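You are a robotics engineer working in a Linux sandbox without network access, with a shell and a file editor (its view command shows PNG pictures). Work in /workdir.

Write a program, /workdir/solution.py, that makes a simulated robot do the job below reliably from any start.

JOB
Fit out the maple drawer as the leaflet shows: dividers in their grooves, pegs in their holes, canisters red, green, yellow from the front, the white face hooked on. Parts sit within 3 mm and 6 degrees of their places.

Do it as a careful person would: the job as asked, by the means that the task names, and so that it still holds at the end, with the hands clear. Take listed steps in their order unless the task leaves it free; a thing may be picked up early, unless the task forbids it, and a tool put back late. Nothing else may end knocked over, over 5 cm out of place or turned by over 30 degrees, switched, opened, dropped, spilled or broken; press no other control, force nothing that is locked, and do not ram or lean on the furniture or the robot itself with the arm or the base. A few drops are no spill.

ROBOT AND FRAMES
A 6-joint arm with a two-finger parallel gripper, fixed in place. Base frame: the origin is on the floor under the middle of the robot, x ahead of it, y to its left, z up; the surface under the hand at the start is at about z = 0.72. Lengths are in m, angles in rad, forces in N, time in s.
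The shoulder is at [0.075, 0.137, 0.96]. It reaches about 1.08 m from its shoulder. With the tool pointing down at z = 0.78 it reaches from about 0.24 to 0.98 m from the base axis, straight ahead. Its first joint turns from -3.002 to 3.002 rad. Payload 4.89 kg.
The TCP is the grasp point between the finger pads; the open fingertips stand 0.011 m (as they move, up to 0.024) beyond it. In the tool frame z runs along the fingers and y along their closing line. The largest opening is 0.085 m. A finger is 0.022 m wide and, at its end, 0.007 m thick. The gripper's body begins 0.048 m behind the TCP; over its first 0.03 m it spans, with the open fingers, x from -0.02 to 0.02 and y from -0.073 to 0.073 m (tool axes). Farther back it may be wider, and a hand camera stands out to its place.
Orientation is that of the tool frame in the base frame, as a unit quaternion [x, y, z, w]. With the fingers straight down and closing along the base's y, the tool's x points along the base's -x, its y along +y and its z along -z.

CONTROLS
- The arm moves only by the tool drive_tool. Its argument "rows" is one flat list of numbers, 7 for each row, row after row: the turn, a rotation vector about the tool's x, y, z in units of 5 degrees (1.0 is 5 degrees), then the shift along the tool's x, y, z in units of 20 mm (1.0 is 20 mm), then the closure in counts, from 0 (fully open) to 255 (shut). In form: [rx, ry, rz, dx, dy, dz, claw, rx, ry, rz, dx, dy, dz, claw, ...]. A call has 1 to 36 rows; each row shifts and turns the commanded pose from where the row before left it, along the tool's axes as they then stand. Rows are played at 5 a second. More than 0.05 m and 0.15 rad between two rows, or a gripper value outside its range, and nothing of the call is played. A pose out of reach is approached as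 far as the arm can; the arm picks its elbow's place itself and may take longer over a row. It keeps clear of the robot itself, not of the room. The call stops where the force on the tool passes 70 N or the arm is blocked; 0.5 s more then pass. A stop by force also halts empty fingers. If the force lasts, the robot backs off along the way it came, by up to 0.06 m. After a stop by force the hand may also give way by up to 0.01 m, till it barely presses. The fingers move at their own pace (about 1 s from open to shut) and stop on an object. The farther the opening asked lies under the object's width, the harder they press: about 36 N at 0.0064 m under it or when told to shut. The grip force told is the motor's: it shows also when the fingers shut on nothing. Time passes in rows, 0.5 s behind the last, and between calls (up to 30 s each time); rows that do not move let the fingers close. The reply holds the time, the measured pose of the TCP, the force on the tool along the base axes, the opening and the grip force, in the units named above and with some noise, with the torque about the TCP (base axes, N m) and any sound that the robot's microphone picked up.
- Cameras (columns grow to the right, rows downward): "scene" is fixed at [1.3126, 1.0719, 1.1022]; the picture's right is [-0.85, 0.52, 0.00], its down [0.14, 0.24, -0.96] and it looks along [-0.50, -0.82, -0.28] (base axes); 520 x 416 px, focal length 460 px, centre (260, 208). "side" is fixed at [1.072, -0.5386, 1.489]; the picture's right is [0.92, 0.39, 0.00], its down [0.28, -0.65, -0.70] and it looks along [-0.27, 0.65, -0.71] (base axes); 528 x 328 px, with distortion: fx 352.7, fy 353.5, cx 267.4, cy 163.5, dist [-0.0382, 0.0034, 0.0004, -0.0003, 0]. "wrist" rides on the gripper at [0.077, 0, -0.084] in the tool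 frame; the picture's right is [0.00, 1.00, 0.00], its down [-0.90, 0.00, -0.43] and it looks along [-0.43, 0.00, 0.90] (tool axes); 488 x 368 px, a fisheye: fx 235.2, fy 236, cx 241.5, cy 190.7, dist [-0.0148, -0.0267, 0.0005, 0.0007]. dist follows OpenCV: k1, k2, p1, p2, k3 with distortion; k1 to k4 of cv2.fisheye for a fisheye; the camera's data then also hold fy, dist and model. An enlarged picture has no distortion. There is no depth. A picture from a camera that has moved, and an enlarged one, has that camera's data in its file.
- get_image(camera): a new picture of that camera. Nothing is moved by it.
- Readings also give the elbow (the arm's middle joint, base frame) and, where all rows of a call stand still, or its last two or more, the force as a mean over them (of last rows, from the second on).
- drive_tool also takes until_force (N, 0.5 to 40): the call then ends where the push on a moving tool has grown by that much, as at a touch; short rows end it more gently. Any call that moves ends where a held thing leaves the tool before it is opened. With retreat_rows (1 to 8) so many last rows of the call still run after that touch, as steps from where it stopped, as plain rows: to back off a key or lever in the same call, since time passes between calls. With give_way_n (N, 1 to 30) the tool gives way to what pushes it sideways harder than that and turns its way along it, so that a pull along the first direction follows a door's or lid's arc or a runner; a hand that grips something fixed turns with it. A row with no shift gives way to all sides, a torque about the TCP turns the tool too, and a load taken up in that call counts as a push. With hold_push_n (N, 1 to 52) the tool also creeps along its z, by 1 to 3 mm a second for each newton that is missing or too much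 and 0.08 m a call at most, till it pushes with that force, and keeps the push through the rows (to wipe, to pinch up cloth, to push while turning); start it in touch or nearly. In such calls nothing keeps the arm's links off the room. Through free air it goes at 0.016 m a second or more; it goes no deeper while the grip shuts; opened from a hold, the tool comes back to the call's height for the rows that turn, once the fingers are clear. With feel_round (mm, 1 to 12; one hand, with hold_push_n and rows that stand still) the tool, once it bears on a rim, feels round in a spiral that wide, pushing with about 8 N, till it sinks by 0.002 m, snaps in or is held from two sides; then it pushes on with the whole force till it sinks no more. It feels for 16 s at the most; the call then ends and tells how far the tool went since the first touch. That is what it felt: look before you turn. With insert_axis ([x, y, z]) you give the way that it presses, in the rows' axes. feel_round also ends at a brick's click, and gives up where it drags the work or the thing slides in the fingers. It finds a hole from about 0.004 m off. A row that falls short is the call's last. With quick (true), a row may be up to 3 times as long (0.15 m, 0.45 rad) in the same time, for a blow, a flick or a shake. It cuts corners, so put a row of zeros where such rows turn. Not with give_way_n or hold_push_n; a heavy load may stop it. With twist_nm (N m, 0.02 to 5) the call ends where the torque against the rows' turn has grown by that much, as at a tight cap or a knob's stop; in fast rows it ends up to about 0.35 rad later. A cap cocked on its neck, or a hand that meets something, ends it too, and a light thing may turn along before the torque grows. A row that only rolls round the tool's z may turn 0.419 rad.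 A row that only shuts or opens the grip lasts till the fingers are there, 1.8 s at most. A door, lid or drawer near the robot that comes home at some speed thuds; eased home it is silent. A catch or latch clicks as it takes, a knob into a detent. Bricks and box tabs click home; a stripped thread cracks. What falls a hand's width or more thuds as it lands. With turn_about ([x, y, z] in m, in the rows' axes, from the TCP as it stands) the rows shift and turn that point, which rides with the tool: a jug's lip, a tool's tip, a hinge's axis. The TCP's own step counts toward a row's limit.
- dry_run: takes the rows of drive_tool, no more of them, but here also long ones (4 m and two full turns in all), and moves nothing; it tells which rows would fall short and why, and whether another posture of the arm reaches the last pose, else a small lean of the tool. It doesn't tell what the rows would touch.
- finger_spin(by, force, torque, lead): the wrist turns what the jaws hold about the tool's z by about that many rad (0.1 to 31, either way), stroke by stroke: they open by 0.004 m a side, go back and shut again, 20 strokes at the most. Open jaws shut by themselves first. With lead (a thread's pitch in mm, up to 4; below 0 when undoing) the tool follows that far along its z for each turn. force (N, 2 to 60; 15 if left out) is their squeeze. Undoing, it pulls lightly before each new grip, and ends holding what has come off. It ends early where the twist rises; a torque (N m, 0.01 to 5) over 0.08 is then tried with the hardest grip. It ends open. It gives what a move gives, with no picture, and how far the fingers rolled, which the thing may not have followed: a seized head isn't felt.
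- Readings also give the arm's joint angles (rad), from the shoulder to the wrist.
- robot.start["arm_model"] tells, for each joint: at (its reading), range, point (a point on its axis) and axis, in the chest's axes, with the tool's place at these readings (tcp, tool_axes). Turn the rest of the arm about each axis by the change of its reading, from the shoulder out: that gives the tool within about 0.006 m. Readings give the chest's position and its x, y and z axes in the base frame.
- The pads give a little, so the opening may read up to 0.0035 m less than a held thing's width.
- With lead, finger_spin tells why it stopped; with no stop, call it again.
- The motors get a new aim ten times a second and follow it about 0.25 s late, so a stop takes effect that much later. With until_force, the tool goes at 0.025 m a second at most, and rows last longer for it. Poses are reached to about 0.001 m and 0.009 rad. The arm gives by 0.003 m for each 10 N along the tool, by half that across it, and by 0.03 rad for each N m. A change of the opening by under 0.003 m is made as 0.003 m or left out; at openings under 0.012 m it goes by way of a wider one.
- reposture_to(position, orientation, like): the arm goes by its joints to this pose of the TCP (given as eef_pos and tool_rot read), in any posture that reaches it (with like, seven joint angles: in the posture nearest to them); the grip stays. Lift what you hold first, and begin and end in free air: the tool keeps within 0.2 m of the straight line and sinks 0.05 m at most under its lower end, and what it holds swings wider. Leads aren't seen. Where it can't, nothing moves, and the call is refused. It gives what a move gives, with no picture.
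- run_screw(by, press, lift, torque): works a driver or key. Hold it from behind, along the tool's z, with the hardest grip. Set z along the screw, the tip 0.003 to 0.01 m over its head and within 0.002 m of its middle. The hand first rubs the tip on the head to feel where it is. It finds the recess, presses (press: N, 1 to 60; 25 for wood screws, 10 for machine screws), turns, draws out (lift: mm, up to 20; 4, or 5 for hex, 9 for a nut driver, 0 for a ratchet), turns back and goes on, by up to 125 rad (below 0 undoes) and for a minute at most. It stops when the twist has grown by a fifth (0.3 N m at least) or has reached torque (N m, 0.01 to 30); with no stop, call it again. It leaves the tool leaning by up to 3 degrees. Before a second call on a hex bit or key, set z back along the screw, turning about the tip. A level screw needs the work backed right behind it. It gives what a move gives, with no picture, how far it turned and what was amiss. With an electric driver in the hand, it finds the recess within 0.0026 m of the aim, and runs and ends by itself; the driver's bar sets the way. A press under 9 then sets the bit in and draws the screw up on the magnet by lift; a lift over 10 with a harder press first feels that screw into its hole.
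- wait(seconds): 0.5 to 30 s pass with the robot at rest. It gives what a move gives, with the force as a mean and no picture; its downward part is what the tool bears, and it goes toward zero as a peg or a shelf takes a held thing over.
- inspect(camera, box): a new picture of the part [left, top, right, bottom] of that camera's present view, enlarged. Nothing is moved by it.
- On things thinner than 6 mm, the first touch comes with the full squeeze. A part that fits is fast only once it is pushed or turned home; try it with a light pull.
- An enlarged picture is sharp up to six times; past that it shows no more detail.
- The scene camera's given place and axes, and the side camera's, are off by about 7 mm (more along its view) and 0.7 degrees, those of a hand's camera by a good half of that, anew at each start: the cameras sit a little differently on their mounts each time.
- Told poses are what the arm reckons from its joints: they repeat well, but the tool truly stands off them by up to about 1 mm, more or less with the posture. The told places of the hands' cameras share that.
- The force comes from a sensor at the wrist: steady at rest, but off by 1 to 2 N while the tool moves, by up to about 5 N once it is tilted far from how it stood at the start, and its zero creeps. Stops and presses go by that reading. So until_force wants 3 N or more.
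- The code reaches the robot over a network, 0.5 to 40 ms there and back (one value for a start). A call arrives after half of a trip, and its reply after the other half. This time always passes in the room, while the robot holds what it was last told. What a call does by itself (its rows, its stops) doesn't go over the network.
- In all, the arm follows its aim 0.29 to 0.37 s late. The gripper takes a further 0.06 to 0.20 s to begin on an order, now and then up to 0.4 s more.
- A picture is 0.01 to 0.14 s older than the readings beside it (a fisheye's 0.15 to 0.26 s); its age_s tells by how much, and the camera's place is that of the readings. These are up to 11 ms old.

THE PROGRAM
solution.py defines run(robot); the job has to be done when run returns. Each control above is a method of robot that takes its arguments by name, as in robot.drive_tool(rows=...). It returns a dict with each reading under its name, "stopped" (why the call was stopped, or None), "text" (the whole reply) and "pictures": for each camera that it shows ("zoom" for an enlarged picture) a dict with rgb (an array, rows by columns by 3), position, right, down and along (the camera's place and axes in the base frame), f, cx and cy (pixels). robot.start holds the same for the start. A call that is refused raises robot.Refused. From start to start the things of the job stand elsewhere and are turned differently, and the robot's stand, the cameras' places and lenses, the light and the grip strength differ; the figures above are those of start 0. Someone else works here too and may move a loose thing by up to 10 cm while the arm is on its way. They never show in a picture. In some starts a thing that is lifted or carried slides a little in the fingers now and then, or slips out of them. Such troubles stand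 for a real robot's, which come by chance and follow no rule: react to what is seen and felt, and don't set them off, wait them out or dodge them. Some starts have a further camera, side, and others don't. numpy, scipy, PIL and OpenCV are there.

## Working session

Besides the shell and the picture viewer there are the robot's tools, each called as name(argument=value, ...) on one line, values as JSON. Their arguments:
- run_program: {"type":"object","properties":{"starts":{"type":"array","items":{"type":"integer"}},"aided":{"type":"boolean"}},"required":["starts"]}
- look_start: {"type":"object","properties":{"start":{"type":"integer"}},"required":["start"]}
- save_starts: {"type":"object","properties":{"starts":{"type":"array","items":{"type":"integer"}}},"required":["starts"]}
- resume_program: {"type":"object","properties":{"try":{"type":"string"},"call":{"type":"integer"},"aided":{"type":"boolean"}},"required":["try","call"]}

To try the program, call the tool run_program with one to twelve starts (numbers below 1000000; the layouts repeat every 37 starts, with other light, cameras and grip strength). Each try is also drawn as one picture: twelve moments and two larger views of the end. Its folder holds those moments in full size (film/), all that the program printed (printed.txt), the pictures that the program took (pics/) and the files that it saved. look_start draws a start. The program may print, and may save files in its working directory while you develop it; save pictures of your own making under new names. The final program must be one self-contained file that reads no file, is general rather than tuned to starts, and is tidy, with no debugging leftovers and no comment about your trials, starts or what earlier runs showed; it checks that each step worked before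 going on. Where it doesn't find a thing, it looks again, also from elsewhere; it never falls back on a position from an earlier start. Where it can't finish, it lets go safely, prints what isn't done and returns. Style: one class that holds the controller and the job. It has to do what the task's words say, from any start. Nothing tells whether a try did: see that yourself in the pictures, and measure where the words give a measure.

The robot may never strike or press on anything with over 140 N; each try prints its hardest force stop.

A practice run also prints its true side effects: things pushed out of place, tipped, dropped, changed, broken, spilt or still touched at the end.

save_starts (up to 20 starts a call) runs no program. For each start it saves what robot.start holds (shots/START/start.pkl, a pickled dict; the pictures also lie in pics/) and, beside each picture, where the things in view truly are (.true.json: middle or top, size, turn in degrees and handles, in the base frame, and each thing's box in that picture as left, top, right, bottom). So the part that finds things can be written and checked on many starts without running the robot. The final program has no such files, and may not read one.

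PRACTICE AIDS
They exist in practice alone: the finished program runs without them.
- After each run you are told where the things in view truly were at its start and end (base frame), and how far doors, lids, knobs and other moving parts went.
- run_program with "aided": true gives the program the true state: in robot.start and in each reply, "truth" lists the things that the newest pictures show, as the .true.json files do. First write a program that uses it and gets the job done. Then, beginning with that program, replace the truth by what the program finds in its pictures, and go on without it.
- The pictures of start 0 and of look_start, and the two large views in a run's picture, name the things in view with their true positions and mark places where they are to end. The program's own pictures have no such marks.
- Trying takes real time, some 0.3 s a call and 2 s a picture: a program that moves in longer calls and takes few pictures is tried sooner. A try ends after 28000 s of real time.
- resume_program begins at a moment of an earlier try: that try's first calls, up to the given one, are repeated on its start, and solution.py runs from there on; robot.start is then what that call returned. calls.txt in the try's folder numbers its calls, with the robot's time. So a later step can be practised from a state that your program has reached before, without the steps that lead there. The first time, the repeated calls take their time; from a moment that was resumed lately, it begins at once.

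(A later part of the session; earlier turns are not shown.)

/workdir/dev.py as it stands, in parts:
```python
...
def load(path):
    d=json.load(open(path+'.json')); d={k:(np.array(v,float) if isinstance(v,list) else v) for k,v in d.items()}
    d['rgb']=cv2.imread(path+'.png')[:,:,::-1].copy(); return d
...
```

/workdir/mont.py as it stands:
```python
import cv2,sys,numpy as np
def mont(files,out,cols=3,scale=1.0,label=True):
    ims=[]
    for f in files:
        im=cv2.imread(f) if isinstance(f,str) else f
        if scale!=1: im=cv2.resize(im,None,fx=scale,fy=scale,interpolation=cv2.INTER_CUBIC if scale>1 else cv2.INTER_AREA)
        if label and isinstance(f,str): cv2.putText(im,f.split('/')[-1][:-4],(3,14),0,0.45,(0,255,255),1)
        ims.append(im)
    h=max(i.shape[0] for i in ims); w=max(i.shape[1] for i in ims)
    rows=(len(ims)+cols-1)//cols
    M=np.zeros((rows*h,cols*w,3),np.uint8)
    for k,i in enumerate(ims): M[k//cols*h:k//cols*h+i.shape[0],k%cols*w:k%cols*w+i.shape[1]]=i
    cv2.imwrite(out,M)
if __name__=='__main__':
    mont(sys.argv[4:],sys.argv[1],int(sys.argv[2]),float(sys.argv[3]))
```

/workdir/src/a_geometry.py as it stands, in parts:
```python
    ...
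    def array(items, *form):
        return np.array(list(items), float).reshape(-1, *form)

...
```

View /workdir/view/a.png

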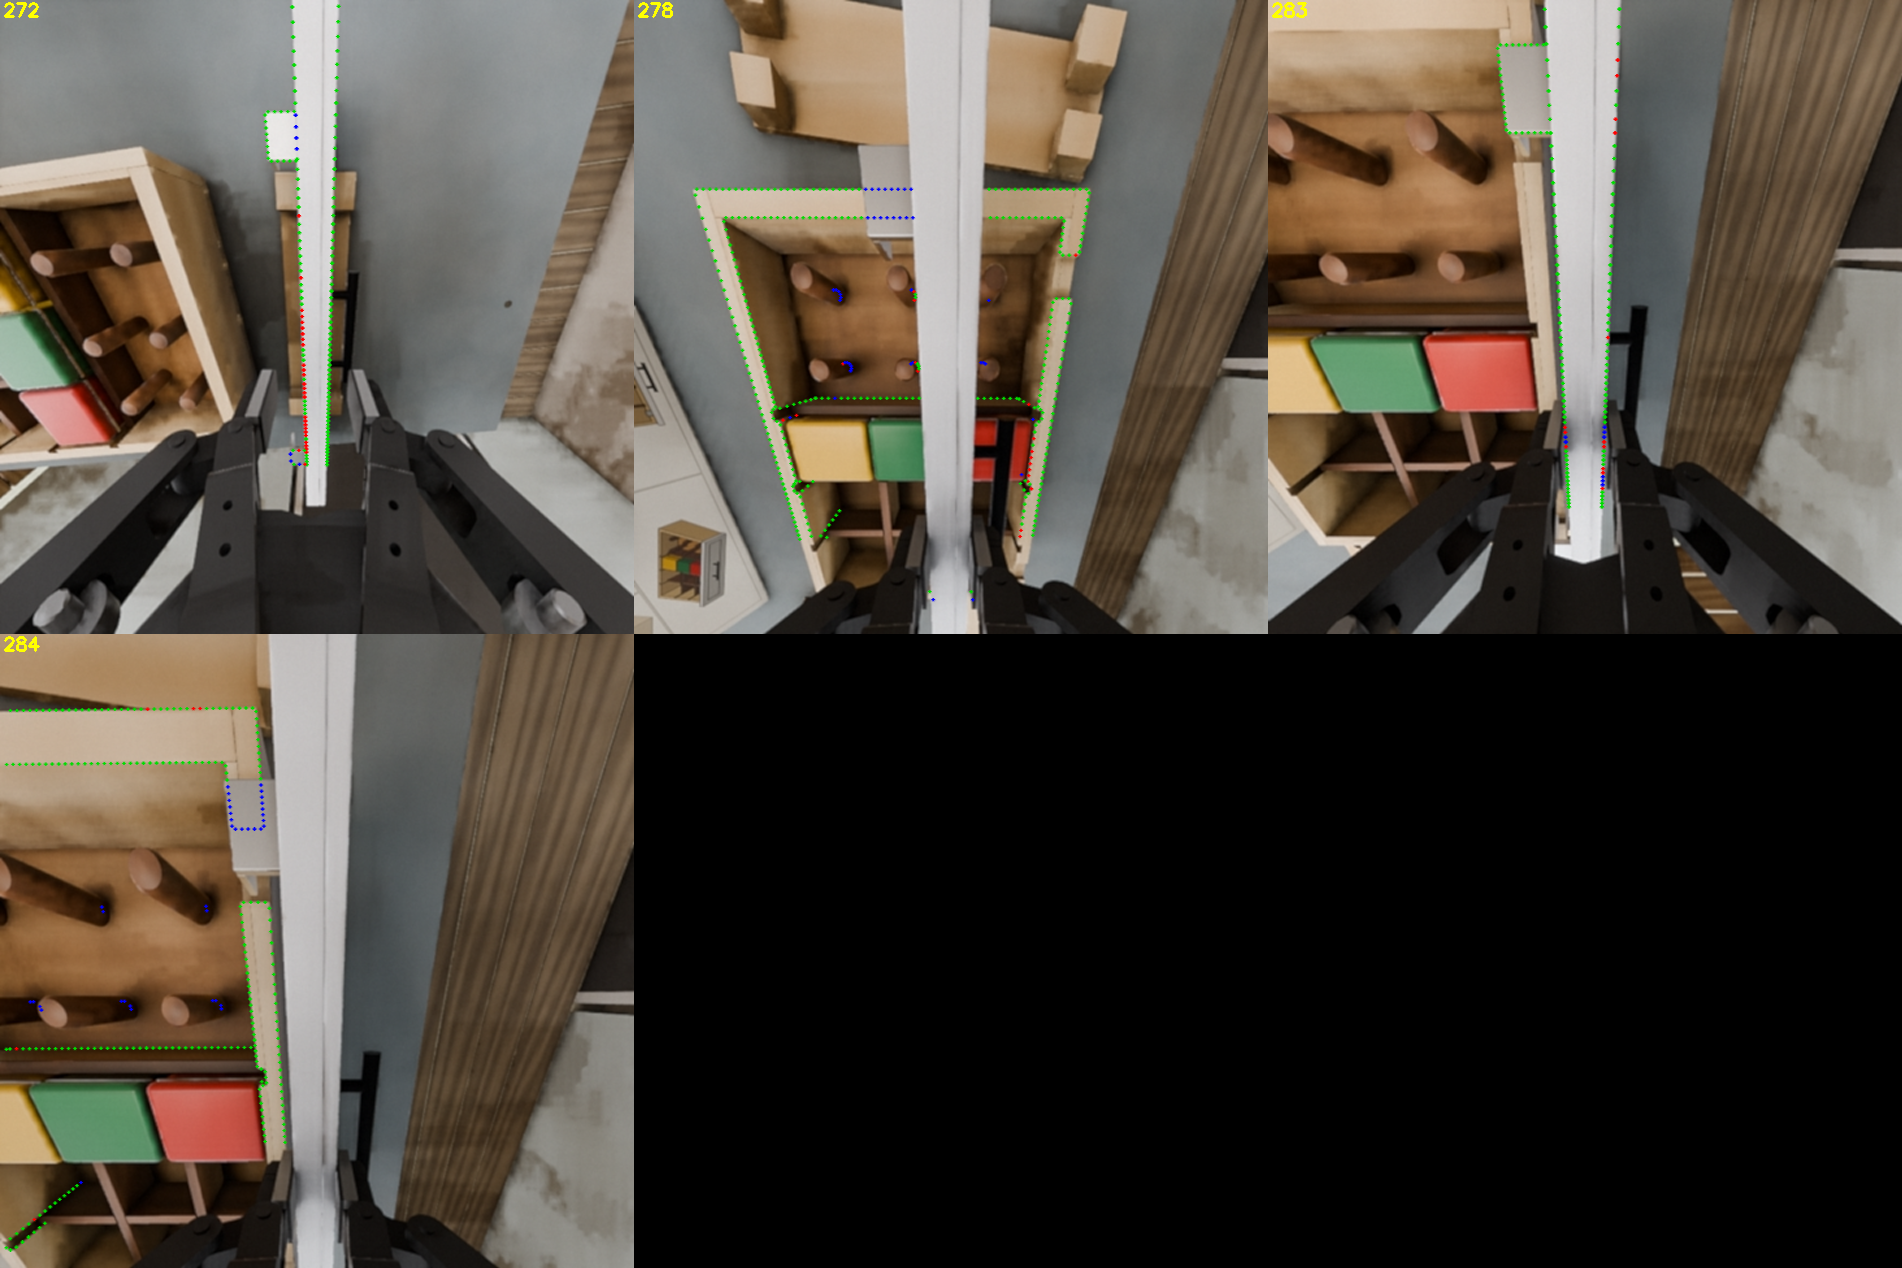

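```bash
cd /workdir && cat > lay.py <<'E'
from devlib import *
import glob
def things(i):
    T={}
    for f in sorted(glob.glob(f'/workdir/shots/{i}/pics/*.true.json')):
        for t in json.load(open(f))['things']: T[(t['name'],tuple(t['centre']))]=t
    return list(T.values())
def layout(i):
    L={}
    for t in things(i): L.setdefault(t['name'],[]).append((np.array(t['centre'])*1000,t['yaw'],t['size']))
    return L
if __name__=='__main__':
  for i in range(37):
    L=layout(i); o='%2d'%i
    for n,k in (('maple drawer box','D'),('leaflet','L'),('white drawer face','F'),('red canister','r'),('green canister','g'),('yellow canister','y')):
        if n in L:
            c,y,s=L[n][0]; o+=' %s(%3.0f,%4.0f,%4.0f)'%(k,c[0],c[1],y)+('%4.0f'%np.hypot(c[0]-60,c[1]) if k in 'rgyF' else '')
        else: o+=' %s ?'%k
    P=np.mean([c for c,_,_ in L.get('walnut cup peg',[])],0); R=[c for n in L if 'divider' in n and 'rack' not in n for c,_,_ in L[n]]; R=np.mean(R,0)
    print(o,'P(%3.0f,%4.0f) R(%3.0f,%4.0f)'%(*P[:2],*R[:2]))
  print({n for i in range(37) for n in layout(i)})
E
python3 lay.py; cat reach.py | head -60
```

```text
 0 D ? L(501, 190,  87) F(730, 500, 177) 836 r(799, 600,  86) 952 g(691, 625,  79) 888 y(906, 640,  80)1061 P(697,-130) R(886,-122)
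 1 D ? L(458, 150,  92) F(750, 513, 171) 860 r(769, 640,  71) 955 g(639, 636,  85) 860 y(915, 622,   3)1057 P(672,-130) R(856, -62)
 2 D ? L(566,  35,  92) F(831, 328,-173) 838 r(874, 489,  94) 950 g(777, 444, 111) 843 y(964, 437, 104)1004 P(732,-284) R(914,-206)
 3 D ? L(523, 167,  87) F(848, 315, 173) 849 r(867, 468,  79) 933 g(690, 490, 107) 798 y(997, 457, -92)1043 P(698,-225) R(934,-216)
 4 D ? L(431, 240,  86) F(750, 457,-170) 828 r(767, 571, 123) 909 g(626, 599, 101) 824 y(898, 594,  94)1027 P(596,-127) R(800,-130)
 5 D ? L ? F(728, 343, 174) 751 r(768, 434,  88) 830 g(637, 474, 150) 747 y(897, 454, 151) 952 P(640,-249) R(829,-257)
 6 D ? L(476,  45,  88) F(780, 309, 179) 784 r(821, 475, 113) 897 g(642, 423, -41) 719 y(963, 402,  68) 988 P(679,-192) R(857,-226)
 7 D ? L ? F(722, 377,-167) 762 r(713, 539,  71) 847 g(474, 507, -66) 655 y(825, 514,  76) 922 P(552,-165) R(749,-183)
 8 D ? L(464, 182,  90) F(732, 476, 179) 824 r(764, 604,  78) 928 g(541, 554,  90) 734 y(920, 581,-154)1038 P(635,-134) R(824, -99)
 9 D ? L(495, 181,  82) F(832, 476,-168) 907 r(812, 639,  72) 987 g(708, 622,  78) 898 y(917, 625, -57)1061 P(713,-136) R(903, -51)
10 D ? L(564, -20,  95) F(841, 331,-173) 848 r(856, 496,  96) 938 g(688, 450,  83) 773 y(975, 441, 175)1016 P(753,-205) R(934,-210)
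11 D ? L(519, 120,  91) F(823, 366,-178) 846 r(876, 476,-119) 945 g(686, 479,  82) 788 y(987, 490,  76)1049 P(694,-208) R(927,-251)
12 D ? L ? F(765, 361, 174) 792 r(754, 471, -86) 839 g(583, 471,  69) 704 y(853, 491, 146) 933 P(623,-265) R(801,-219)
13 D ? L(509, 204,  98) F(783, 492, 179) 875 r(818, 591,  46) 961 g(667, 603,  64) 856 y(912, 581,  82)1031 P(706,-100) R(892, -60)
14 D ? L(502, 111,  89) F(822, 414,-173) 867 r(809, 543,  68) 925 g(683, 529, 104) 817 y(944, 528,  61)1030 P(637,-212) R(873,-204)
15 D ? L ? F(734, 440, 176) 805 r(761, 597,  84) 921 g(596, 568,  87) 781 y(929, 586,  92)1048 P(650,-148) R(852,-174)
16 D ? L(506, 181,  99) F(769, 483,-180) 858 r(812, 569,  76) 943 g(628, 585, 106) 815 y(941, 588,  85)1059 P(674,-169) R(886,-109)
17 D ? L ? F(674, 447,-178) 759 r(728, 597,  54) 896 g(492, 615, -47) 752 y(847, 542, 105) 956 P(570,-106) R(785, -78)
18 D ? L(374,  37,  91) F(732, 325, 174) 746 r(723, 454, 137) 804 g(614, 485,-146) 736 y(836, 493, 136) 919 P(563,-245) R(798,-255)
19 D ? L(545,  32,  93) F(777, 345, 178) 796 r(862, 459, 102) 924 g(700, 495,  82) 809 y(989, 477, -69)1044 P(717,-205) R(911,-210)
20 D ? L ? F(820, 411,-174) 864 r(815, 565,  90) 943 g(689, 557,  40) 840 y(913, 568, 109)1025 P(698, -95) R(891,-173)
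21 D ? L(458, 102,  86) F(723, 387, 179) 768 r(759, 493,  58) 855 g(601, 499, -80) 736 y(926, 469,  87) 985 P(636,-219) R(807,-184)
22 D ? L ? F(733, 460, 178) 815 r(799, 575,  89) 936 g(630, 555,  56) 796 y(891, 556,  75)1000 P(662,-117) R(903,-143)
23 D ? L(502,  18,  97) F(776, 342,-168) 793 r(804, 486, 130) 889 g(704, 492,  98) 810 y(911, 473,  69) 974 P(706,-228) R(882,-239)
24 D ? L(473,  65,  87) F(797, 322, 175) 804 r(820, 420,  92) 868 g(649, 477,  54) 758 y(936, 429, 124) 975 P(655,-233) R(891,-209)
25 D ? L(425, 213,  87) F(735, 390,-180) 780 r(769, 487,  80) 860 g(577, 493, -10) 714 y(910, 501,  72) 987 P(570,-206) R(820,-226)
26 D ? L(417,  76,  94) F(735, 351, 175) 761 r(721, 475,  -6) 814 g(507, 460,-180) 641 y(860, 462,-151) 924 P(590,-173) R(783,-162)
27 D ? L ? F(746, 525,-175) 864 r(752, 684,  92) 973 g(595, 634,  67) 830 y(849, 646, 104)1020 P(630, -55) R(803, -46)
28 D ? L ? F(747, 479, 180) 838 r(751, 571,  83) 896 g(541, 569, -83) 745 y(866, 576,  70) 991 P(662,-188) R(857,-173)
29 D ? L(476, 120,  93) F(783, 407, 178) 830 r(774, 496,  85) 869 g(662, 516,-135) 793 y(888, 550,  86) 994 P(684,-177) R(912,-149)
30 D ? L ? F(734, 475,-168) 825 r(757, 637, 120) 944 g(596, 595, 107) 801 y(856, 590,-112) 991 P(558,  -2) R(830, -77)
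31 D ? L(365, 292,  90) F(712, 539,-172) 846 r(704, 665,  77) 926 g(575, 654, -24) 832 y(825, 652, 145)1005 P(571,   8) R(764, -69)
32 D ? L(465, 144,  84) F(746, 474, 168) 834 r(768, 598,  -1) 927 g(640, 609,-131) 841 y(861, 628, 130)1018 P(651,-127) R(817, -88)
33 D ? L(392, 229,  98) F(708, 406,-175) 765 r(721, 529, 152) 847 g(589, 569,  67) 777 y(853, 550,  77) 965 P(520, -98) R(761,-152)
34 D ? L(545, 153,  94) F(862, 347,-179) 874 r(865, 521, 105) 959 g(777, 454, -12) 849 y(996, 494,  74)1058 P(646,-167) R(932,-191)
35 D ? L(421,  33,  87) F(678, 340, 174) 705 r(717, 446, 103) 794 g(551, 454, -85) 669 y(857, 458,  95) 919 P(597,-233) R(791,-240)
36 D ? L(471, 218,  91) F(815, 483, 175) 896 r(812, 622,  94) 976 g(702, 606, 112) 883 y(917, 615,  68)1055 P(641, -56) R(877,-101)
{'long notched divider', 'peg block', 'leaflet', 'yellow canister', 'white tube bulb', 'white drawer face', 'long plain divider', 'walnut cup peg', 'green canister', 'red canister', 'short notched divider'}
import json,numpy as np
from scipy.spatial.transform import Rotation as Rot
BASE=np.array([0.06,0,0.96]); L1,L2=0.425,0.392
def arm(R,p,flip=1):
    z=R[:,2]; W=p-0.242*z-BASE
    r=np.hypot(*W[:2]); q1=np.arctan2(W[1],W[0])-np.arcsin(0.133/r)
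    e=np.array([np.cos(q1),np.sin(q1),0]); n=np.array([-e[1],e[0],0]); up=np.array([0,0,1.])
    a=np.cross(z,n); a=flip*a/np.linalg.norm(a)
    W1=W-0.1*a; s,h=W1@e,W1[2]; d=np.hypot(s,h)
    if d>L1+L2-0.001: return None
    el=np.arctan2(h,s)+np.arccos((L1**2+d*d-L2**2)/(2*L1*d))
    E=L1*(np.cos(el)*e+np.sin(el)*up); W1p=s*e+h*up
    return [(BASE+0.138*n,BASE+E+0.138*n,0.05),(BASE+E+0.15*n,BASE+E+0.0*n,0.058),(BASE+E+0.007*n,BASE+W1p+0.007*n,0.04),(BASE+W1p,BASE+W1p+0.133*n,0.045),(BASE+W1p+0.133*n,BASE+W,0.045),(BASE+W,BASE+W+0.14*z,0.045)],np.pi-np.arccos((L1**2+L2**2-d*d)/(2*L1*L2))
def leafpts(c,yaw):
    u=np.array([np.cos(yaw),np.sin(yaw),0]); f=np.array([u[1],-u[0],0])
    S,T=np.meshgrid(np.linspace(-.21,.21,43),np.linspace(0,1,14))
    return (np.array([c[0],c[1],0])+S.reshape(-1,1)*u+(-0.05+0.146*T.reshape(-1,1))*f+np.array([0,0,1])*(0.985-0.265*T.reshape(-1,1)))
def clear(links,P):
    m=9
    for a,b,r in links:
        t=np.clip((P-a)@(b-a)/((b-a)@(b-a)),0,1); m=min(m,np.linalg.norm(P-a-t[:,None]*(b-a),axis=1).min()-r)
    return m
def tool(az,tilt):
    R0=np.array([[-1,0,0],[0,1,0],[0,0,-1.]])
    return Rot.from_euler('z',az).as_matrix()@Rot.from_euler('y',-tilt).as_matrix()@R0
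if __name__=='__main__':
  for s in range(37):
    T={}
    for c in ['side','scene','wrist']:
        for t in json.load(open(f'shots/{s}/pics/000_{c}.true.json'))['things']: T[t['name']]=t
    if 'leaflet' not in T: continue
    P=leafpts(T['leaflet']['centre'],np.radians(T['leaflet']['yaw'])); Y=np.array(T['yellow canister']['centre'])
    az0=np.arctan2(Y[1],Y[0]-.06); out=[]
    for back,z in [(0,0.77),(0.02,0.78),(0.035,0.785)]:
        best=(-1,0,0)
        for daz in range(-20,40,10):
          for tilt in range(0,75,5):
            az=az0+np.radians(daz); p=np.array([Y[0]-back*np.cos(az),Y[1]-back*np.sin(az),z])
            k=arm(tool(az,np.radians(tilt)),p)
            if k: best=max(best,(round(clear(k[0],P),3),tilt,daz))
        out.append(best)
    print(s,'r %.3f'%np.hypot(Y[0]-.06,Y[1]),[(float(a),b,c) for a,b,c in out])
```

```bash
cd /workdir && ls && wc -l src/* && cat src/a_geometry.py
```

```text
build.py
dev.py
devlib.py
efit.py
f2.py
f3.py
f4.py
fit_drawer.py
fit_rest.py
lay.py
lg.sh
lib0.py
mont.py
ov.py
pics
plan1.py
plan2.py
reach.py
runs
shots
solution.py
src
start0
t1.py
t2.py
t3.py
t4.py
t5.py
tab.py
tab2.py
view
  505 src/a_geometry.py
  646 src/b_class.py
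   65 src/z_dev.py
 1216 total
"""Fits out the maple drawer: dividers, pegs, canisters and the white face.

Lengths are in mm and angles in degrees, except where the robot is spoken to.
A pose is a 4 x 4 matrix. A thing's own frame lies in the middle of its foot,
with x along its length and z up.
"""
from itertools import product
from types import SimpleNamespace

import cv2
import numpy as np
from scipy.optimize import least_squares
from scipy.spatial.transform import Rotation

inv = np.linalg.inv

TABLE = 720.0
DOWN = np.diag([-1.0, 1.0, -1.0, 1.0])

# The drawer. Its x points to the front and its y to the peg board.
RIM, FLOOR, BOARD = 78.0, 8.0, 20.0
LONG_GROOVES = (-92.65, -26.55, 36.35)
SHORT_GROOVES = (-34.0, 34.0)
HOLES = tuple(product((-62.0, 0.0, 62.0), (123.0, 69.0)))
HOOKS = (-122.0, 122.0)
CANISTER_PLACES = {"red": 66.0, "green": 0.0, "yellow": -66.0}


def frame(x=0.0, y=0.0, z=0.0, yaw=0.0, pitch=0.0, roll=0.0):
    pose = np.eye(4)
    pose[:3, :3] = Rotation.from_euler("ZYX", [yaw, pitch, roll], degrees=True).as_matrix()
    pose[:3, 3] = x, y, z
    return pose


def rigid(position, axes):
    pose = np.eye(4)
    pose[:3, :3] = Rotation.from_matrix(axes).as_matrix()
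    pose[:3, 3] = position
    return pose


def twist(change):
    """The pose of a shift and a rotation vector in rad."""
    return rigid(change[:3], Rotation.from_rotvec(change[3:]).as_matrix())


def shifted(pose, x=0.0, y=0.0, z=0.0):
    """The pose moved along the base axes."""
    return frame(x, y, z) @ pose


def carried(pose, points):
    return np.asarray(points, float) @ pose[:3, :3].T + pose[:3, 3]


def heading(pose):
    return float(np.degrees(np.arctan2(pose[1, 0], pose[0, 0])))


def levelled(pose):
    return frame(*pose[:3, 3], yaw=heading(pose))


def apart(one, other):
    """Distance and angle between two poses."""
    turn = Rotation.from_matrix(one[:3, :3].T @ other[:3, :3]).magnitude()
    return float(np.linalg.norm(one[:3, 3] - other[:3, 3])), float(np.degrees(turn))


def between(start, end, count):
    """So many evenly spaced poses after the start, the last of them the end."""
    turn = Rotation.from_matrix(start[:3, :3].T @ end[:3, :3]).as_rotvec()
    return [rigid((1 - share) * start[:3, 3] + share * end[:3, 3],
                  start[:3, :3] @ Rotation.from_rotvec(share * turn).as_matrix())
            for share in np.arange(1, count + 1) / count]


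def ramp(value, low, high):
    return np.clip((value - low) / (high - low), 0.0, 1.0)


def chain(points, closed=False):
    points = [np.array(point, float) for point in points]
    return list(zip(points, points[1:] + points[:closed]))


def rectangle(x0, x1, y0, y1, z):
    return chain([(x0, y0, z), (x1, y0, z), (x1, y1, z), (x0, y1, z)], closed=True)


def ring(x, y, z, radius, count=12):
    return [(x + radius * np.cos(angle), y + radius * np.sin(angle), z)
            for angle in np.arange(count) * 2 * np.pi / count]


def lattice(*ranges):
    return list(product(*(np.linspace(*span) for span in ranges)))


def corners(box):
    return list(product(*zip(*box)))


def shape(colour, borders=(), creases=(), cloud=(), boxes=(), marks=None, patches=(), moat=()):
    """The model of a thing.

    borders: edges that have the thing's colour to their left, seen from above.
    creases: edges about whose sides nothing is known.
    cloud:   points whose convex hull gives the silhouette.
    boxes:   solid parts, which hide what lies behind them.
    marks:   level edges by which it is searched for; the borders if left out.
    patches, moat: points that have its colour, and points that don't.
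    """
    def array(items, *form):
        return np.array(list(items), float).reshape(-1, *form)

    return SimpleNamespace(
        colour=colour, borders=array(borders, 2, 3), creases=array(creases, 2, 3),
        cloud=array(cloud, 3), boxes=array(boxes, 2, 3),
        marks=array(borders if marks is None else marks, 2, 3),
        patches=array(patches, 3), moat=array(moat, 3))


def drawer_shape():
    half = 4.6

    def groove(at, wall, depth, along):
        ends = [(wall, at - along), (wall + depth, at - along), (wall + depth, at + along), (wall, at + along)]
        return [(x, y, RIM) for x, y in ends]

    back = [point for y in LONG_GROOVES[::-1] for point in groove(y, -100, -4, -half)]
    side = [(x, y, z) for at in SHORT_GROOVES for y, x, z in groove(at, -150, -4, half)]
    front = [point for y in LONG_GROOVES for point in groove(y, 100, 4, half)]
    outer = [(112, -133), (112, -162), (-112, -162), (-112, 162), (112, 162), (112, 133), (100, 133),
             (100, 150), (-100, 150)]
    frame_top = [(x, y, RIM) for x, y in outer] + back + [(-100, -150, RIM)] + side
    frame_top += [(100, -150, RIM), (100, -133, RIM)]
    front_top = [(112, 111, RIM), (112, -111, RIM), (100, -111, RIM)] + front + [(100, 111, RIM)]
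    holes = [edge for x, y in HOLES for edge in chain(ring(x, y, BOARD, 4.35)[::-1], closed=True)]
    creases = [((-100, 41.9, BOARD), (100, 41.9, BOARD))]
    for sign in (-half, half):
        creases += [((x, y + sign, RIM), (x, y + sign, FLOOR)) for x in (-100, 100) for y in LONG_GROOVES]
        creases += [((x + sign, -150, RIM), (x + sign, -150, FLOOR)) for x in SHORT_GROOVES]
    boxes = [((-112, -162, 0), (-104, 162, RIM)), ((104, -111, 0), (112, 111, RIM)),
             ((104, -162, 0), (112, 162, RIM - 6)), ((-112, -162, 0), (112, -154, RIM)),
             ((-112, 150, 0), (112, 162, RIM)), ((-112, 41.9, 0), (112, 162, BOARD))]
    cuts = [-150] + [y + sign for y in LONG_GROOVES for sign in (-half, half)] + [150]
    for low, high in zip(cuts[::2], cuts[1::2]):
        boxes += [((-112, low, 0), (-100, high, RIM)), ((100, max(low, -111), 0), (112, min(high, 111), RIM))]
    cuts = [-112] + [x + sign for x in SHORT_GROOVES for sign in (-half, half)] + [112]
    boxes += [((low, -162, 0), (high, -150, RIM)) for low, high in zip(cuts[::2], cuts[1::2])]
    rim = rectangle(-112, 112, -162, 162, RIM) + rectangle(-100, 100, -150, 150, RIM)
    return shape("maple", borders=chain(frame_top[::-1], True) + chain(front_top[::-1], True) + holes,
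                 creases=creases, boxes=boxes, marks=rim + holes,
                 patches=lattice((-106, 106, 2), (-156, 156, 9), (RIM, RIM, 1)))


def divider_shape(length, notches=()):
    box = ((-length / 2, -4, 0), (length / 2, 4, 45))
    cuts = [((x + side, -4, 45), (x + side, 4, 45)) for x in notches for side in (-4.6, 4.6)]
    ends = [((x, -4, 45), (x, 4, 45)) for x in (-length / 2, length / 2)]
    return shape("walnut", creases=cuts + ends, cloud=corners(box), boxes=[box],
                 marks=rectangle(-length / 2, length / 2, -4, 4, 45),
                 patches=lattice((4 - length / 2, length / 2 - 4, 12), (0, 0, 1), (45, 45, 1)),
                 moat=lattice((-length / 2 - 8, length / 2 + 8, 2), (-2, 2, 2), (45, 45, 1)))


def peg_shape():
    top = ring(0, 0, 66, 6.6, 16)
    return shape("walnut", creases=chain(top, closed=True), boxes=[((-4, -4, 11), (4, 4, 65))],
                 cloud=ring(0, 0, 11.2, 7.9, 32) + ring(0, 0, 63, 7.9, 32) + ring(0, 0, 66, 6.6, 32),
                 marks=chain(ring(0, 0, 66, 7.0, 12), closed=True),
                 patches=ring(0, 0, 66, 4, 4) + [(0, 0, 30), (0, 0, 48)])


def canister_shape(colour):
    radius = 5.7
    ball = [point for lift in (-90, -60, -30, 0, 30, 60, 90)
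            for point in ring(0, 0, radius * np.sin(np.radians(lift)), radius * np.cos(np.radians(lift)))]
    core = corners(((radius - 32, radius - 26, radius), (32 - radius, 26 - radius, 68 - radius)))
    return shape(colour, cloud=[np.add(a, b) for a in core for b in ball],
                 boxes=[((-30, -24, 2), (30, 24, 66))], marks=rectangle(-31, 31, -25, 25, 67),
                 patches=lattice((-27, 27, 3), (-21, 21, 3), (68, 68, 1)) + lattice((-24, 24, 2), (-18, 18, 2), (8, 8, 1)))


def face_shape():
    """The hooks are on its -y side."""
    board = ((-170, -9, 0), (170, 9, 90))
    hooks = [edge for x in HOOKS
             for edge in chain([(x - 10, -9, 72.5), (x - 10, -25.5, 72.5), (x + 10, -25.5, 72.5), (x + 10, -9, 72.5)])]
    top = rectangle(-170, 170, -9, 9, 90)
    return shape("white", creases=top + hooks, cloud=corners(board), boxes=[board], marks=top + hooks,
                 patches=lattice((-165, 165, 12), (-5, 5, 2), (90, 90, 1)),
                 moat=lattice((-178, 178, 2), (-5, 5, 3), (90, 90, 1)))


def leaflet_shape():
    """It leans back to its -x side and is wide along its y."""
    panel = [(-56.5, -210, 263), (96.5, -210, 2), (96.5, 210, 2), (-56.5, 210, 263)]
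    return shape("white", borders=chain(panel, closed=True), marks=[panel[1:3], panel[::3]],
                 patches=[(x, y, z) for x, z in ((-52, 258), (92, 8)) for y in np.linspace(-203, 203, 8)],
                 moat=[(x, y, z) for x, z in ((-52, 258), (92, 8)) for y in (-220, 220)])


def joined(members, *extra_marks):
    """One model to search for, of several (shape, pose) that stand together."""
    return shape(members[0][0].colour,
                 marks=[edge for model, pose in members for edge in carried(pose, model.marks)] + list(extra_marks),
                 patches=[point for model, pose in members for point in carried(pose, model.patches)],
                 moat=[point for model, pose in members for point in carried(pose, model.moat)])


def hand_boxes(opening):
    """The gripper's solid parts in the tool frame."""
    tip, inner = fingertip(opening), opening / 2
    boxes = [((-22, -75, -100), (22, 75, -44))]
    for near, far in (((-12, inner - 1.0, tip - 39), (12, inner + 17, tip + 1)),
                      ((-21, min(inner - 2.5, 20), -60), (21, 75, tip - 33))):
        boxes += [(near, far), ((near[0], -far[1], near[2]), (far[0], -near[1], far[2]))]
    return np.array(boxes, float)


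def fingertip(opening):
    """How far the fingertips stand beyond the TCP."""
    return float(np.interp(opening, (16, 35, 52, 64, 85), (24, 23, 20.4, 17.6, 10.5)))


def hidden(eye, points, boxes):
    """Which of the points lie behind one of the boxes."""
    rays = (points - eye)[:, None]
    rays = np.where(abs(rays) < 1e-9, 1e-9, rays)
    one, other = (boxes[:, 0] + 0.2 - eye) / rays, (boxes[:, 1] - 0.2 - eye) / rays
    enter, leave = np.minimum(one, other).max(2), np.maximum(one, other).min(2)
    return ((enter < leave) & (enter < 1) & (leave > 0)).any(1)


def pixels(view, points):
    """Where points of the camera's frame show in its picture."""
    return points[..., :2] / np.maximum(points[..., 2:], 1.0) * view.focal + view.centre


def sample(image, places):
    places = places.astype(np.float32)
    return cv2.remap(image, places[..., 0], places[..., 1], cv2.INTER_LINEAR, borderMode=cv2.BORDER_REPLICATE)


def likeness(colour, rgb):
    """A measure that is higher on a thing of that colour than on what is round it."""
    red, green, blue = np.moveaxis(rgb + 4.0, -1, 0)
    if colour in ("walnut", "red"):
        return (red - green) / (red + green)
    if colour == "green":
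        return (green - red) / (red + green)
    if colour == "yellow":
        return (green - blue) / (green + blue)
    return np.log(blue if colour == "white" else red + green) / 2


def coloured(colour, rgb):
    """How well each pixel has that colour, from 0 to 1."""
    warm, yellow = likeness("red", rgb), likeness("yellow", rgb)
    if colour == "walnut":
        return ramp(warm, 0.10, 0.17) * ramp(warm, 0.5, 0.4)
    if colour == "red":
        return ramp(warm, 0.30, 0.45)
    if colour == "green":
        return ramp(warm, -0.12, -0.22)
    if colour == "yellow":
        return ramp(yellow, 0.20, 0.32) * ramp(warm, 0.26, 0.18)
    bright = rgb.sum(-1) / np.median(rgb.sum(-1))
    if colour == "maple":
        return ramp(yellow, 0.02, 0.06) * ramp(bright, 0.9, 1.2)
    return ramp(abs(warm) + abs(yellow), 0.18, 0.10) * ramp(bright, 1.1, 1.4)


def scan(view, model, around, reach, turns, count=3):
    """The likeliest poses of an upright thing within reach of a pose, best first.

    The picture is redrawn from above at each height of the model; the model is
    then laid over it at every place and turn, first coarsely and then finely.
    """
    step, stride, bins = 1.25, 3, 8
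    spacing = max(3.0, np.linalg.norm(np.diff(model.marks, axis=1), axis=2).sum() / 150)
    points, normals = [], []
    for start, end in model.marks:
        length = np.linalg.norm(end - start)
        number = max(round(length / spacing), 3 if length > 6 else 1)
        points += [start + (end - start) * (k + 0.5) / number for k in range(number)]
        normals += [np.arctan2(*(end - start)[1::-1]) + np.pi / 2] * number
    groups = [np.array(points), model.patches, model.moat]
    radius = max(np.hypot(*group[:, :2].T).max() for group in groups if len(group))
    span, rim = int(reach / step), int(radius / step) + 2 * stride + 2
    axis = np.arange(-span - rim, span + rim + 1) * step
    to_camera, centre = inv(view.camera), around[:3, 3]
    tone = coloured(model.colour, view.image).astype(np.float32)
    layers = {}
    for height in np.unique(np.concatenate(groups)[:, 2]):
        grid = np.stack(np.broadcast_arrays(axis[None], axis[:, None], height), -1) + centre
        places = pixels(view, carried(to_camera, grid))
        seen = ((places > 2) & (places < np.array(view.image.shape[1::-1]) - 3)).all(-1)
        layers[height, "tone"] = [sample(tone, places) * seen] * 2
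        if height in groups[0][:, 2]:
            flat = cv2.GaussianBlur(np.log(sample(view.image, places) + 12.0), (0, 0), 0.7)
            across, along = (cv2.Sobel(flat, cv2.CV_32F, *order) / 8 for order in ((1, 0), (0, 1)))
            total = (across ** 2 + along ** 2).sum(-1) + 1e-9
            for k in range(bins):
                energy = ((across * np.cos(k * np.pi / bins) + along * np.sin(k * np.pi / bins)) ** 2).sum(-1)
                edge = (np.tanh(np.sqrt(energy) / 0.08) * (energy / total) ** 4 * seen).astype(np.float32)
                layers[height, k] = [edge, cv2.dilate(edge, np.ones((stride, stride), np.uint8))]

    def scores(yaw, column, row, half, pace):
        turned, means = frame(yaw=yaw), []
        kinds = np.round((np.array(normals) + np.radians(yaw)) * bins / np.pi).astype(int) % bins
        for group, keys in zip(groups, (kinds, ["tone"] * len(groups[1]), ["tone"] * len(groups[2]))):
            total = 0.0
            for (x, y, _), height, key in zip(np.round(carried(turned, group) / step).astype(int), group[:, 2], keys):
                x, y = x + column + span + rim, y + row + span + rim
                total = total + layers[height, key][pace > 1][y - half:y + half + 1:pace, x - half:x + half + 1:pace]
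            means.append(total / max(len(group), 1))
        return means[0] * (0.15 + 0.85 * means[1]) * (1 - 0.4 * means[2])

    pitch = min(np.degrees(stride * step / radius), 8.0)
    yaws = heading(around) + np.linspace(-turns, turns, 2 * int(np.ceil(turns / pitch)) + 1)
    coarse = np.array([scores(yaw, 0, 0, span, stride) for yaw in yaws])
    found = []
    for _ in range(count):
        k, row, column = np.unravel_index(coarse.argmax(), coarse.shape)
        others = abs((yaws - yaws[k] + 180) % 360 - 180) < 30
        coarse[others, max(row - 3, 0):row + 4, max(column - 3, 0):column + 4] = 0
        row, column = row * stride - span, column * stride - span
        near = yaws[k] + np.linspace(-pitch, pitch, 7 if turns else 1) * bool(turns)
        fine = np.array([scores(yaw, column, row, stride + 1, 1) for yaw in near])
        k, down, right = np.unravel_index(fine.argmax(), fine.shape)
        offset = (np.array([column + right, row + down]) - stride - 1) * step
        found.append((float(fine.max()), frame(*(centre[:2] + offset), centre[2], near[k])))
    return sorted(found, key=lambda item: -item[0])


def match(view, model, pose, reach, blockers):
    """Looks for a model's edges in a picture, within reach of where the pose puts them."""
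    placed = inv(view.camera) @ pose
    outline = np.zeros((0, 2, 3))
    if len(model.cloud):
        flat = pixels(view, carried(placed, model.cloud)).astype(np.float32)
        hull = model.cloud[cv2.convexHull(flat, clockwise=True, returnPoints=False)[:, 0]]
        outline = np.stack([hull, np.roll(hull, -1, 0)], 1)
    edges = np.concatenate([outline, model.borders, model.creases])
    sided = np.arange(len(edges)) < len(outline) + len(model.borders)
    lengths = np.linalg.norm(np.diff(pixels(view, carried(placed, edges)), axis=1)[:, 0], axis=1)
    counts = np.clip(np.round(lengths / 5), 1, 120).astype(int)
    owner = np.repeat(np.arange(len(edges)), counts)
    shares = np.concatenate([(np.arange(count) + 0.5) / count for count in counts])
    run = edges[owner, 1] - edges[owner, 0]
    points = edges[owner, 0] + shares[:, None] * run
    seen = carried(placed, points)
    places = pixels(view, seen)
    tangents = pixels(view, carried(placed, points + 1e-3 * run)) - places
    tangents /= np.linalg.norm(tangents, axis=1, keepdims=True) + 1e-12
    keep = (places > 4).all(1) & (places < np.array(view.image.shape[1::-1]) - 5).all(1) & (seen[:, 2] > 20)
    for boxes, where in [(model.boxes, pose), (hand_boxes(view.opening), view.tool), *blockers]:
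        local = inv(where)
        keep[keep] = ~hidden(carried(local, view.camera[:3, 3]), carried(local @ pose, points[keep]), boxes)
    if not keep.any():
        return None
    owner, points, seen, places, tangents = (item[keep] for item in (owner, points, seen, places, tangents))
    normals = np.stack([-tangents[:, 1], tangents[:, 0]], 1)
    scale = view.focal / seen[:, 2]
    width = np.maximum(reach * scale, 1.75)
    steps = np.arange(-int(2 * width.max()) - 5, int(2 * width.max()) + 6) * 0.5
    profile = sum(sample(view.image, (places + side * tangents)[:, None] + steps[:, None] * normals[:, None])
                  for side in (-1.2, 0, 1.2)) / 3
    slope = np.linalg.norm(profile[:, 5:-3] - profile[:, 3:-5], axis=2) / (profile[:, 4:-4].mean(2) / 200 + 0.4)
    like = likeness(model.colour, profile)
    fitting = np.where(sided[owner, None], 0.1 + 0.9 * ramp(like[:, :-8] - like[:, 8:], 0.0, 0.03), 1.0)
    steps = steps[4:-4]
    peaks = (slope[:, 1:-1] >= slope[:, :-2]) & (slope[:, 1:-1] >= slope[:, 2:]) & (abs(steps[1:-1]) <= width[:, None])
    strength = (slope * fitting)[:, 1:-1] * peaks
    best = (np.sqrt(strength) * np.exp(-0.3 * (steps[1:-1] / width[:, None]) ** 2)).argmax(1)
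    each = np.arange(len(best))
    before, top, after = (slope[each, best + k] for k in range(3))
    offsets = steps[best + 1] + 0.25 * np.clip((before - after) / np.minimum(before - 2 * top + after, -1e-6), -1, 1)
    pull = scale[:, None] * np.c_[normals, -(normals * seen[:, :2]).sum(1) / seen[:, 2]]
    return SimpleNamespace(
        points=points, seen=seen, places=places, pull=pull, offsets=offsets, width=width, scale=scale,
        trust=ramp(strength[each, best], 3.0, 15.0), sided=sided[owner],
        share=np.minimum(lengths[owner] / 5, 1.0) / np.sqrt(np.maximum(np.bincount(owner)[owner], 4) / 4))


def fit(views, model, pose, spread, reaches=(4, 2, 1, 0.5, 0.5), blockers=(), pivot=None, lens_spread=None):
    """Refines a pose till the model's edges lie on those of the pictures.

    spread tells how far it may be off (mm and degrees), in the pivot's frame.
    With lens_spread, the error of the camera's mount is found with it.
    """
    pivot = pose if pivot is None else pivot
    spread = np.r_[spread, (0,) * 6 if lens_spread is None else lens_spread] * np.tile([1, 1, 1] + [np.pi / 180] * 3, 2)
    stiffness = 1 / np.maximum(spread, 1e-7) ** 2
    change, start, quality, found = np.zeros(12), inv(pivot) @ pose, 0.0, []
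    for reach in reaches:
        pose, rows, found = pivot @ twist(change[:6]) @ start, [], []
        for view in views:
            view = SimpleNamespace(**{**vars(view), "camera": view.camera @ twist(change[6:])})
            hits = match(view, model, pose, reach, blockers)
            if hits is not None:
                pull = hits.pull @ (inv(view.camera) @ pivot)[:3, :3]
                lever = carried(inv(pivot) @ pose, hits.points) - change[:3]
                rows.append(np.c_[pull, np.cross(lever, pull), -hits.pull, -np.cross(hits.seen, hits.pull)])
                found.append(hits)
        if not found:
            return SimpleNamespace(pose=pose, lens=np.eye(4), quality=0.0, hits=[])
        rows = np.concatenate(rows)
        offsets, width, scale, trust, share, sided = (
            np.concatenate([getattr(hits, name) for hits in found])
            for name in ("offsets", "width", "scale", "trust", "share", "sided"))
        noise, step = np.hypot(0.4, 0.05 * scale), np.zeros(12)
        for slack in (1.0, 0.6, 0.4, 0.3, 0.25, 0.25):
            miss = offsets - rows @ step
            weights = trust * share / noise ** 2 / (1 + (miss / np.maximum(slack * width, noise)) ** 2) ** 2
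            step = np.linalg.solve(rows.T @ (rows * weights[:, None]) + np.diag(stiffness),
                                   rows.T @ (weights * offsets) - stiffness * change)
        change += step
        close = abs(offsets - rows @ step) < np.maximum(1.0, 0.3 * scale)
        quality = float((close * trust)[sided].mean()) if sided.any() else 0.0
    return SimpleNamespace(pose=pivot @ twist(change[:6]) @ start, lens=twist(change[6:]), quality=quality, hits=found)


def slide(views, model, pose, axis, span, blockers=()):
    """Moves a long thing along one of its axes till its ends agree with the pictures too."""
    def support(offset):
        moved = pose @ frame(*(offset * np.eye(3)[axis]))
        found = [hits for view in views if (hits := match(view, model, moved, pace, blockers)) is not None]
        score = sum((hits.trust * hits.share * np.exp(-(hits.offsets / hits.width) ** 2)).sum() for hits in found)
        return score / (sum(hits.share.sum() for hits in found) + 1.0) - 0.01 * abs(offset) / span

    pace = span / 12
    return pose @ frame(*(max(np.linspace(-span, span, 25), key=support) * np.eye(3)[axis]))


def beads(start, end, radius):
    """Spheres (x, y, z, radius) that fill a rod."""
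    count = int(np.linalg.norm(np.subtract(end, start)) / (0.6 * radius)) + 2
    return np.c_[np.linspace(start, end, count), np.full(count, radius)]


def moved_beads(pose, spheres):
    return np.c_[carried(pose, spheres[:, :3]), spheres[:, 3]]


def hand_beads(opening):
    tip, side = fingertip(opening), opening / 2
    rods = [((0, 0, -65), (0, 0, -90), 24), ((0, 0, -120), (0, 0, -242), 42),
            ((80, 0, -101), (80, 0, -101), 21), ((-42, 0, -102), (-42, 0, -102), 24)]
    for sign in (-1, 1):
        rods += [((x, sign * (side + 6), tip - 6), (x, sign * (side + 6), tip - 40), 7) for x in (-5, 5)]
        rods += [((0, sign * (side + 12), tip - 52), (0, sign * 52, -80), 20)]
    return np.concatenate([beads(*rod) for rod in rods])


def box_beads(box):
    """Spheres that cover a box's faces."""
    low, high = np.array(box, float)
    points = np.array(lattice(*((a, b, int((b - a) / 12) + 2) for a, b in zip(low, high))))
    points = points[((points == low) | (points == high)).any(1)]
    return np.c_[points, np.zeros(len(points))]


def arm_beads(base, tool):
    """Spheres that fill the arm's links with the tool at a pose; None if it can't get there."""
    upper, fore, offset, up = 425.0, 392.0, 133.5, np.array([0.0, 0.0, 1.0])
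    wrist = tool[:3, 3] - 242 * tool[:3, 2] - base
    radius = np.hypot(*wrist[:2])
    if radius < offset + 40:
        return None
    swing = np.arctan2(wrist[1], wrist[0]) - np.arcsin(offset / radius)
    ahead, left = np.array([np.cos(swing), np.sin(swing), 0]), np.array([-np.sin(swing), np.cos(swing), 0])
    link = np.cross(tool[:3, 2], left)
    if np.linalg.norm(link) < 0.3:
        return None
    link /= np.linalg.norm(link)
    end = wrist - 100 * link - offset * left
    span = np.linalg.norm(end)
    if not 160 < span < upper + fore - 3 or link @ tool[:3, 0] > np.cos(np.radians(10)):
        return None
    rise = np.arctan2(end[2], end @ ahead) + np.arccos((upper ** 2 + span ** 2 - fore ** 2) / (2 * upper * span))
    elbow = upper * (np.cos(rise) * ahead + np.sin(rise) * up)
    rods = [(138 * left, elbow + 138 * left, 52), (elbow + 150 * left, elbow, 60), (elbow, end, 42),
            (end - 15 * left, end + offset * left, 45), (end + offset * left, wrist, 45)]
    return np.concatenate([beads(base + start, base + stop, size) for start, stop, size in rods])


def gap(spheres, obstacles):
    """The least distance between spheres and (box, pose) pairs."""
    least = 1000.0
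    for box, pose in obstacles:
        local = (spheres[:, :3] - pose[:3, 3]) @ pose[:3, :3]
        beyond = np.maximum(np.subtract(box[0], local), np.subtract(local, box[1]))
        distance = np.linalg.norm(np.maximum(beyond, 0), axis=1) + np.minimum(beyond.max(1), 0)
        least = min(least, (distance - spheres[:, 3]).min())
    return float(least)


def grip_at(x, z, tilt=0.0, yaw=0.0):
    """A tool pose in a thing's frame; a positive tilt leans the wrist to the camera's side."""
    return frame(yaw=yaw) @ frame(x, 0, z, pitch=-tilt) @ DOWN
```

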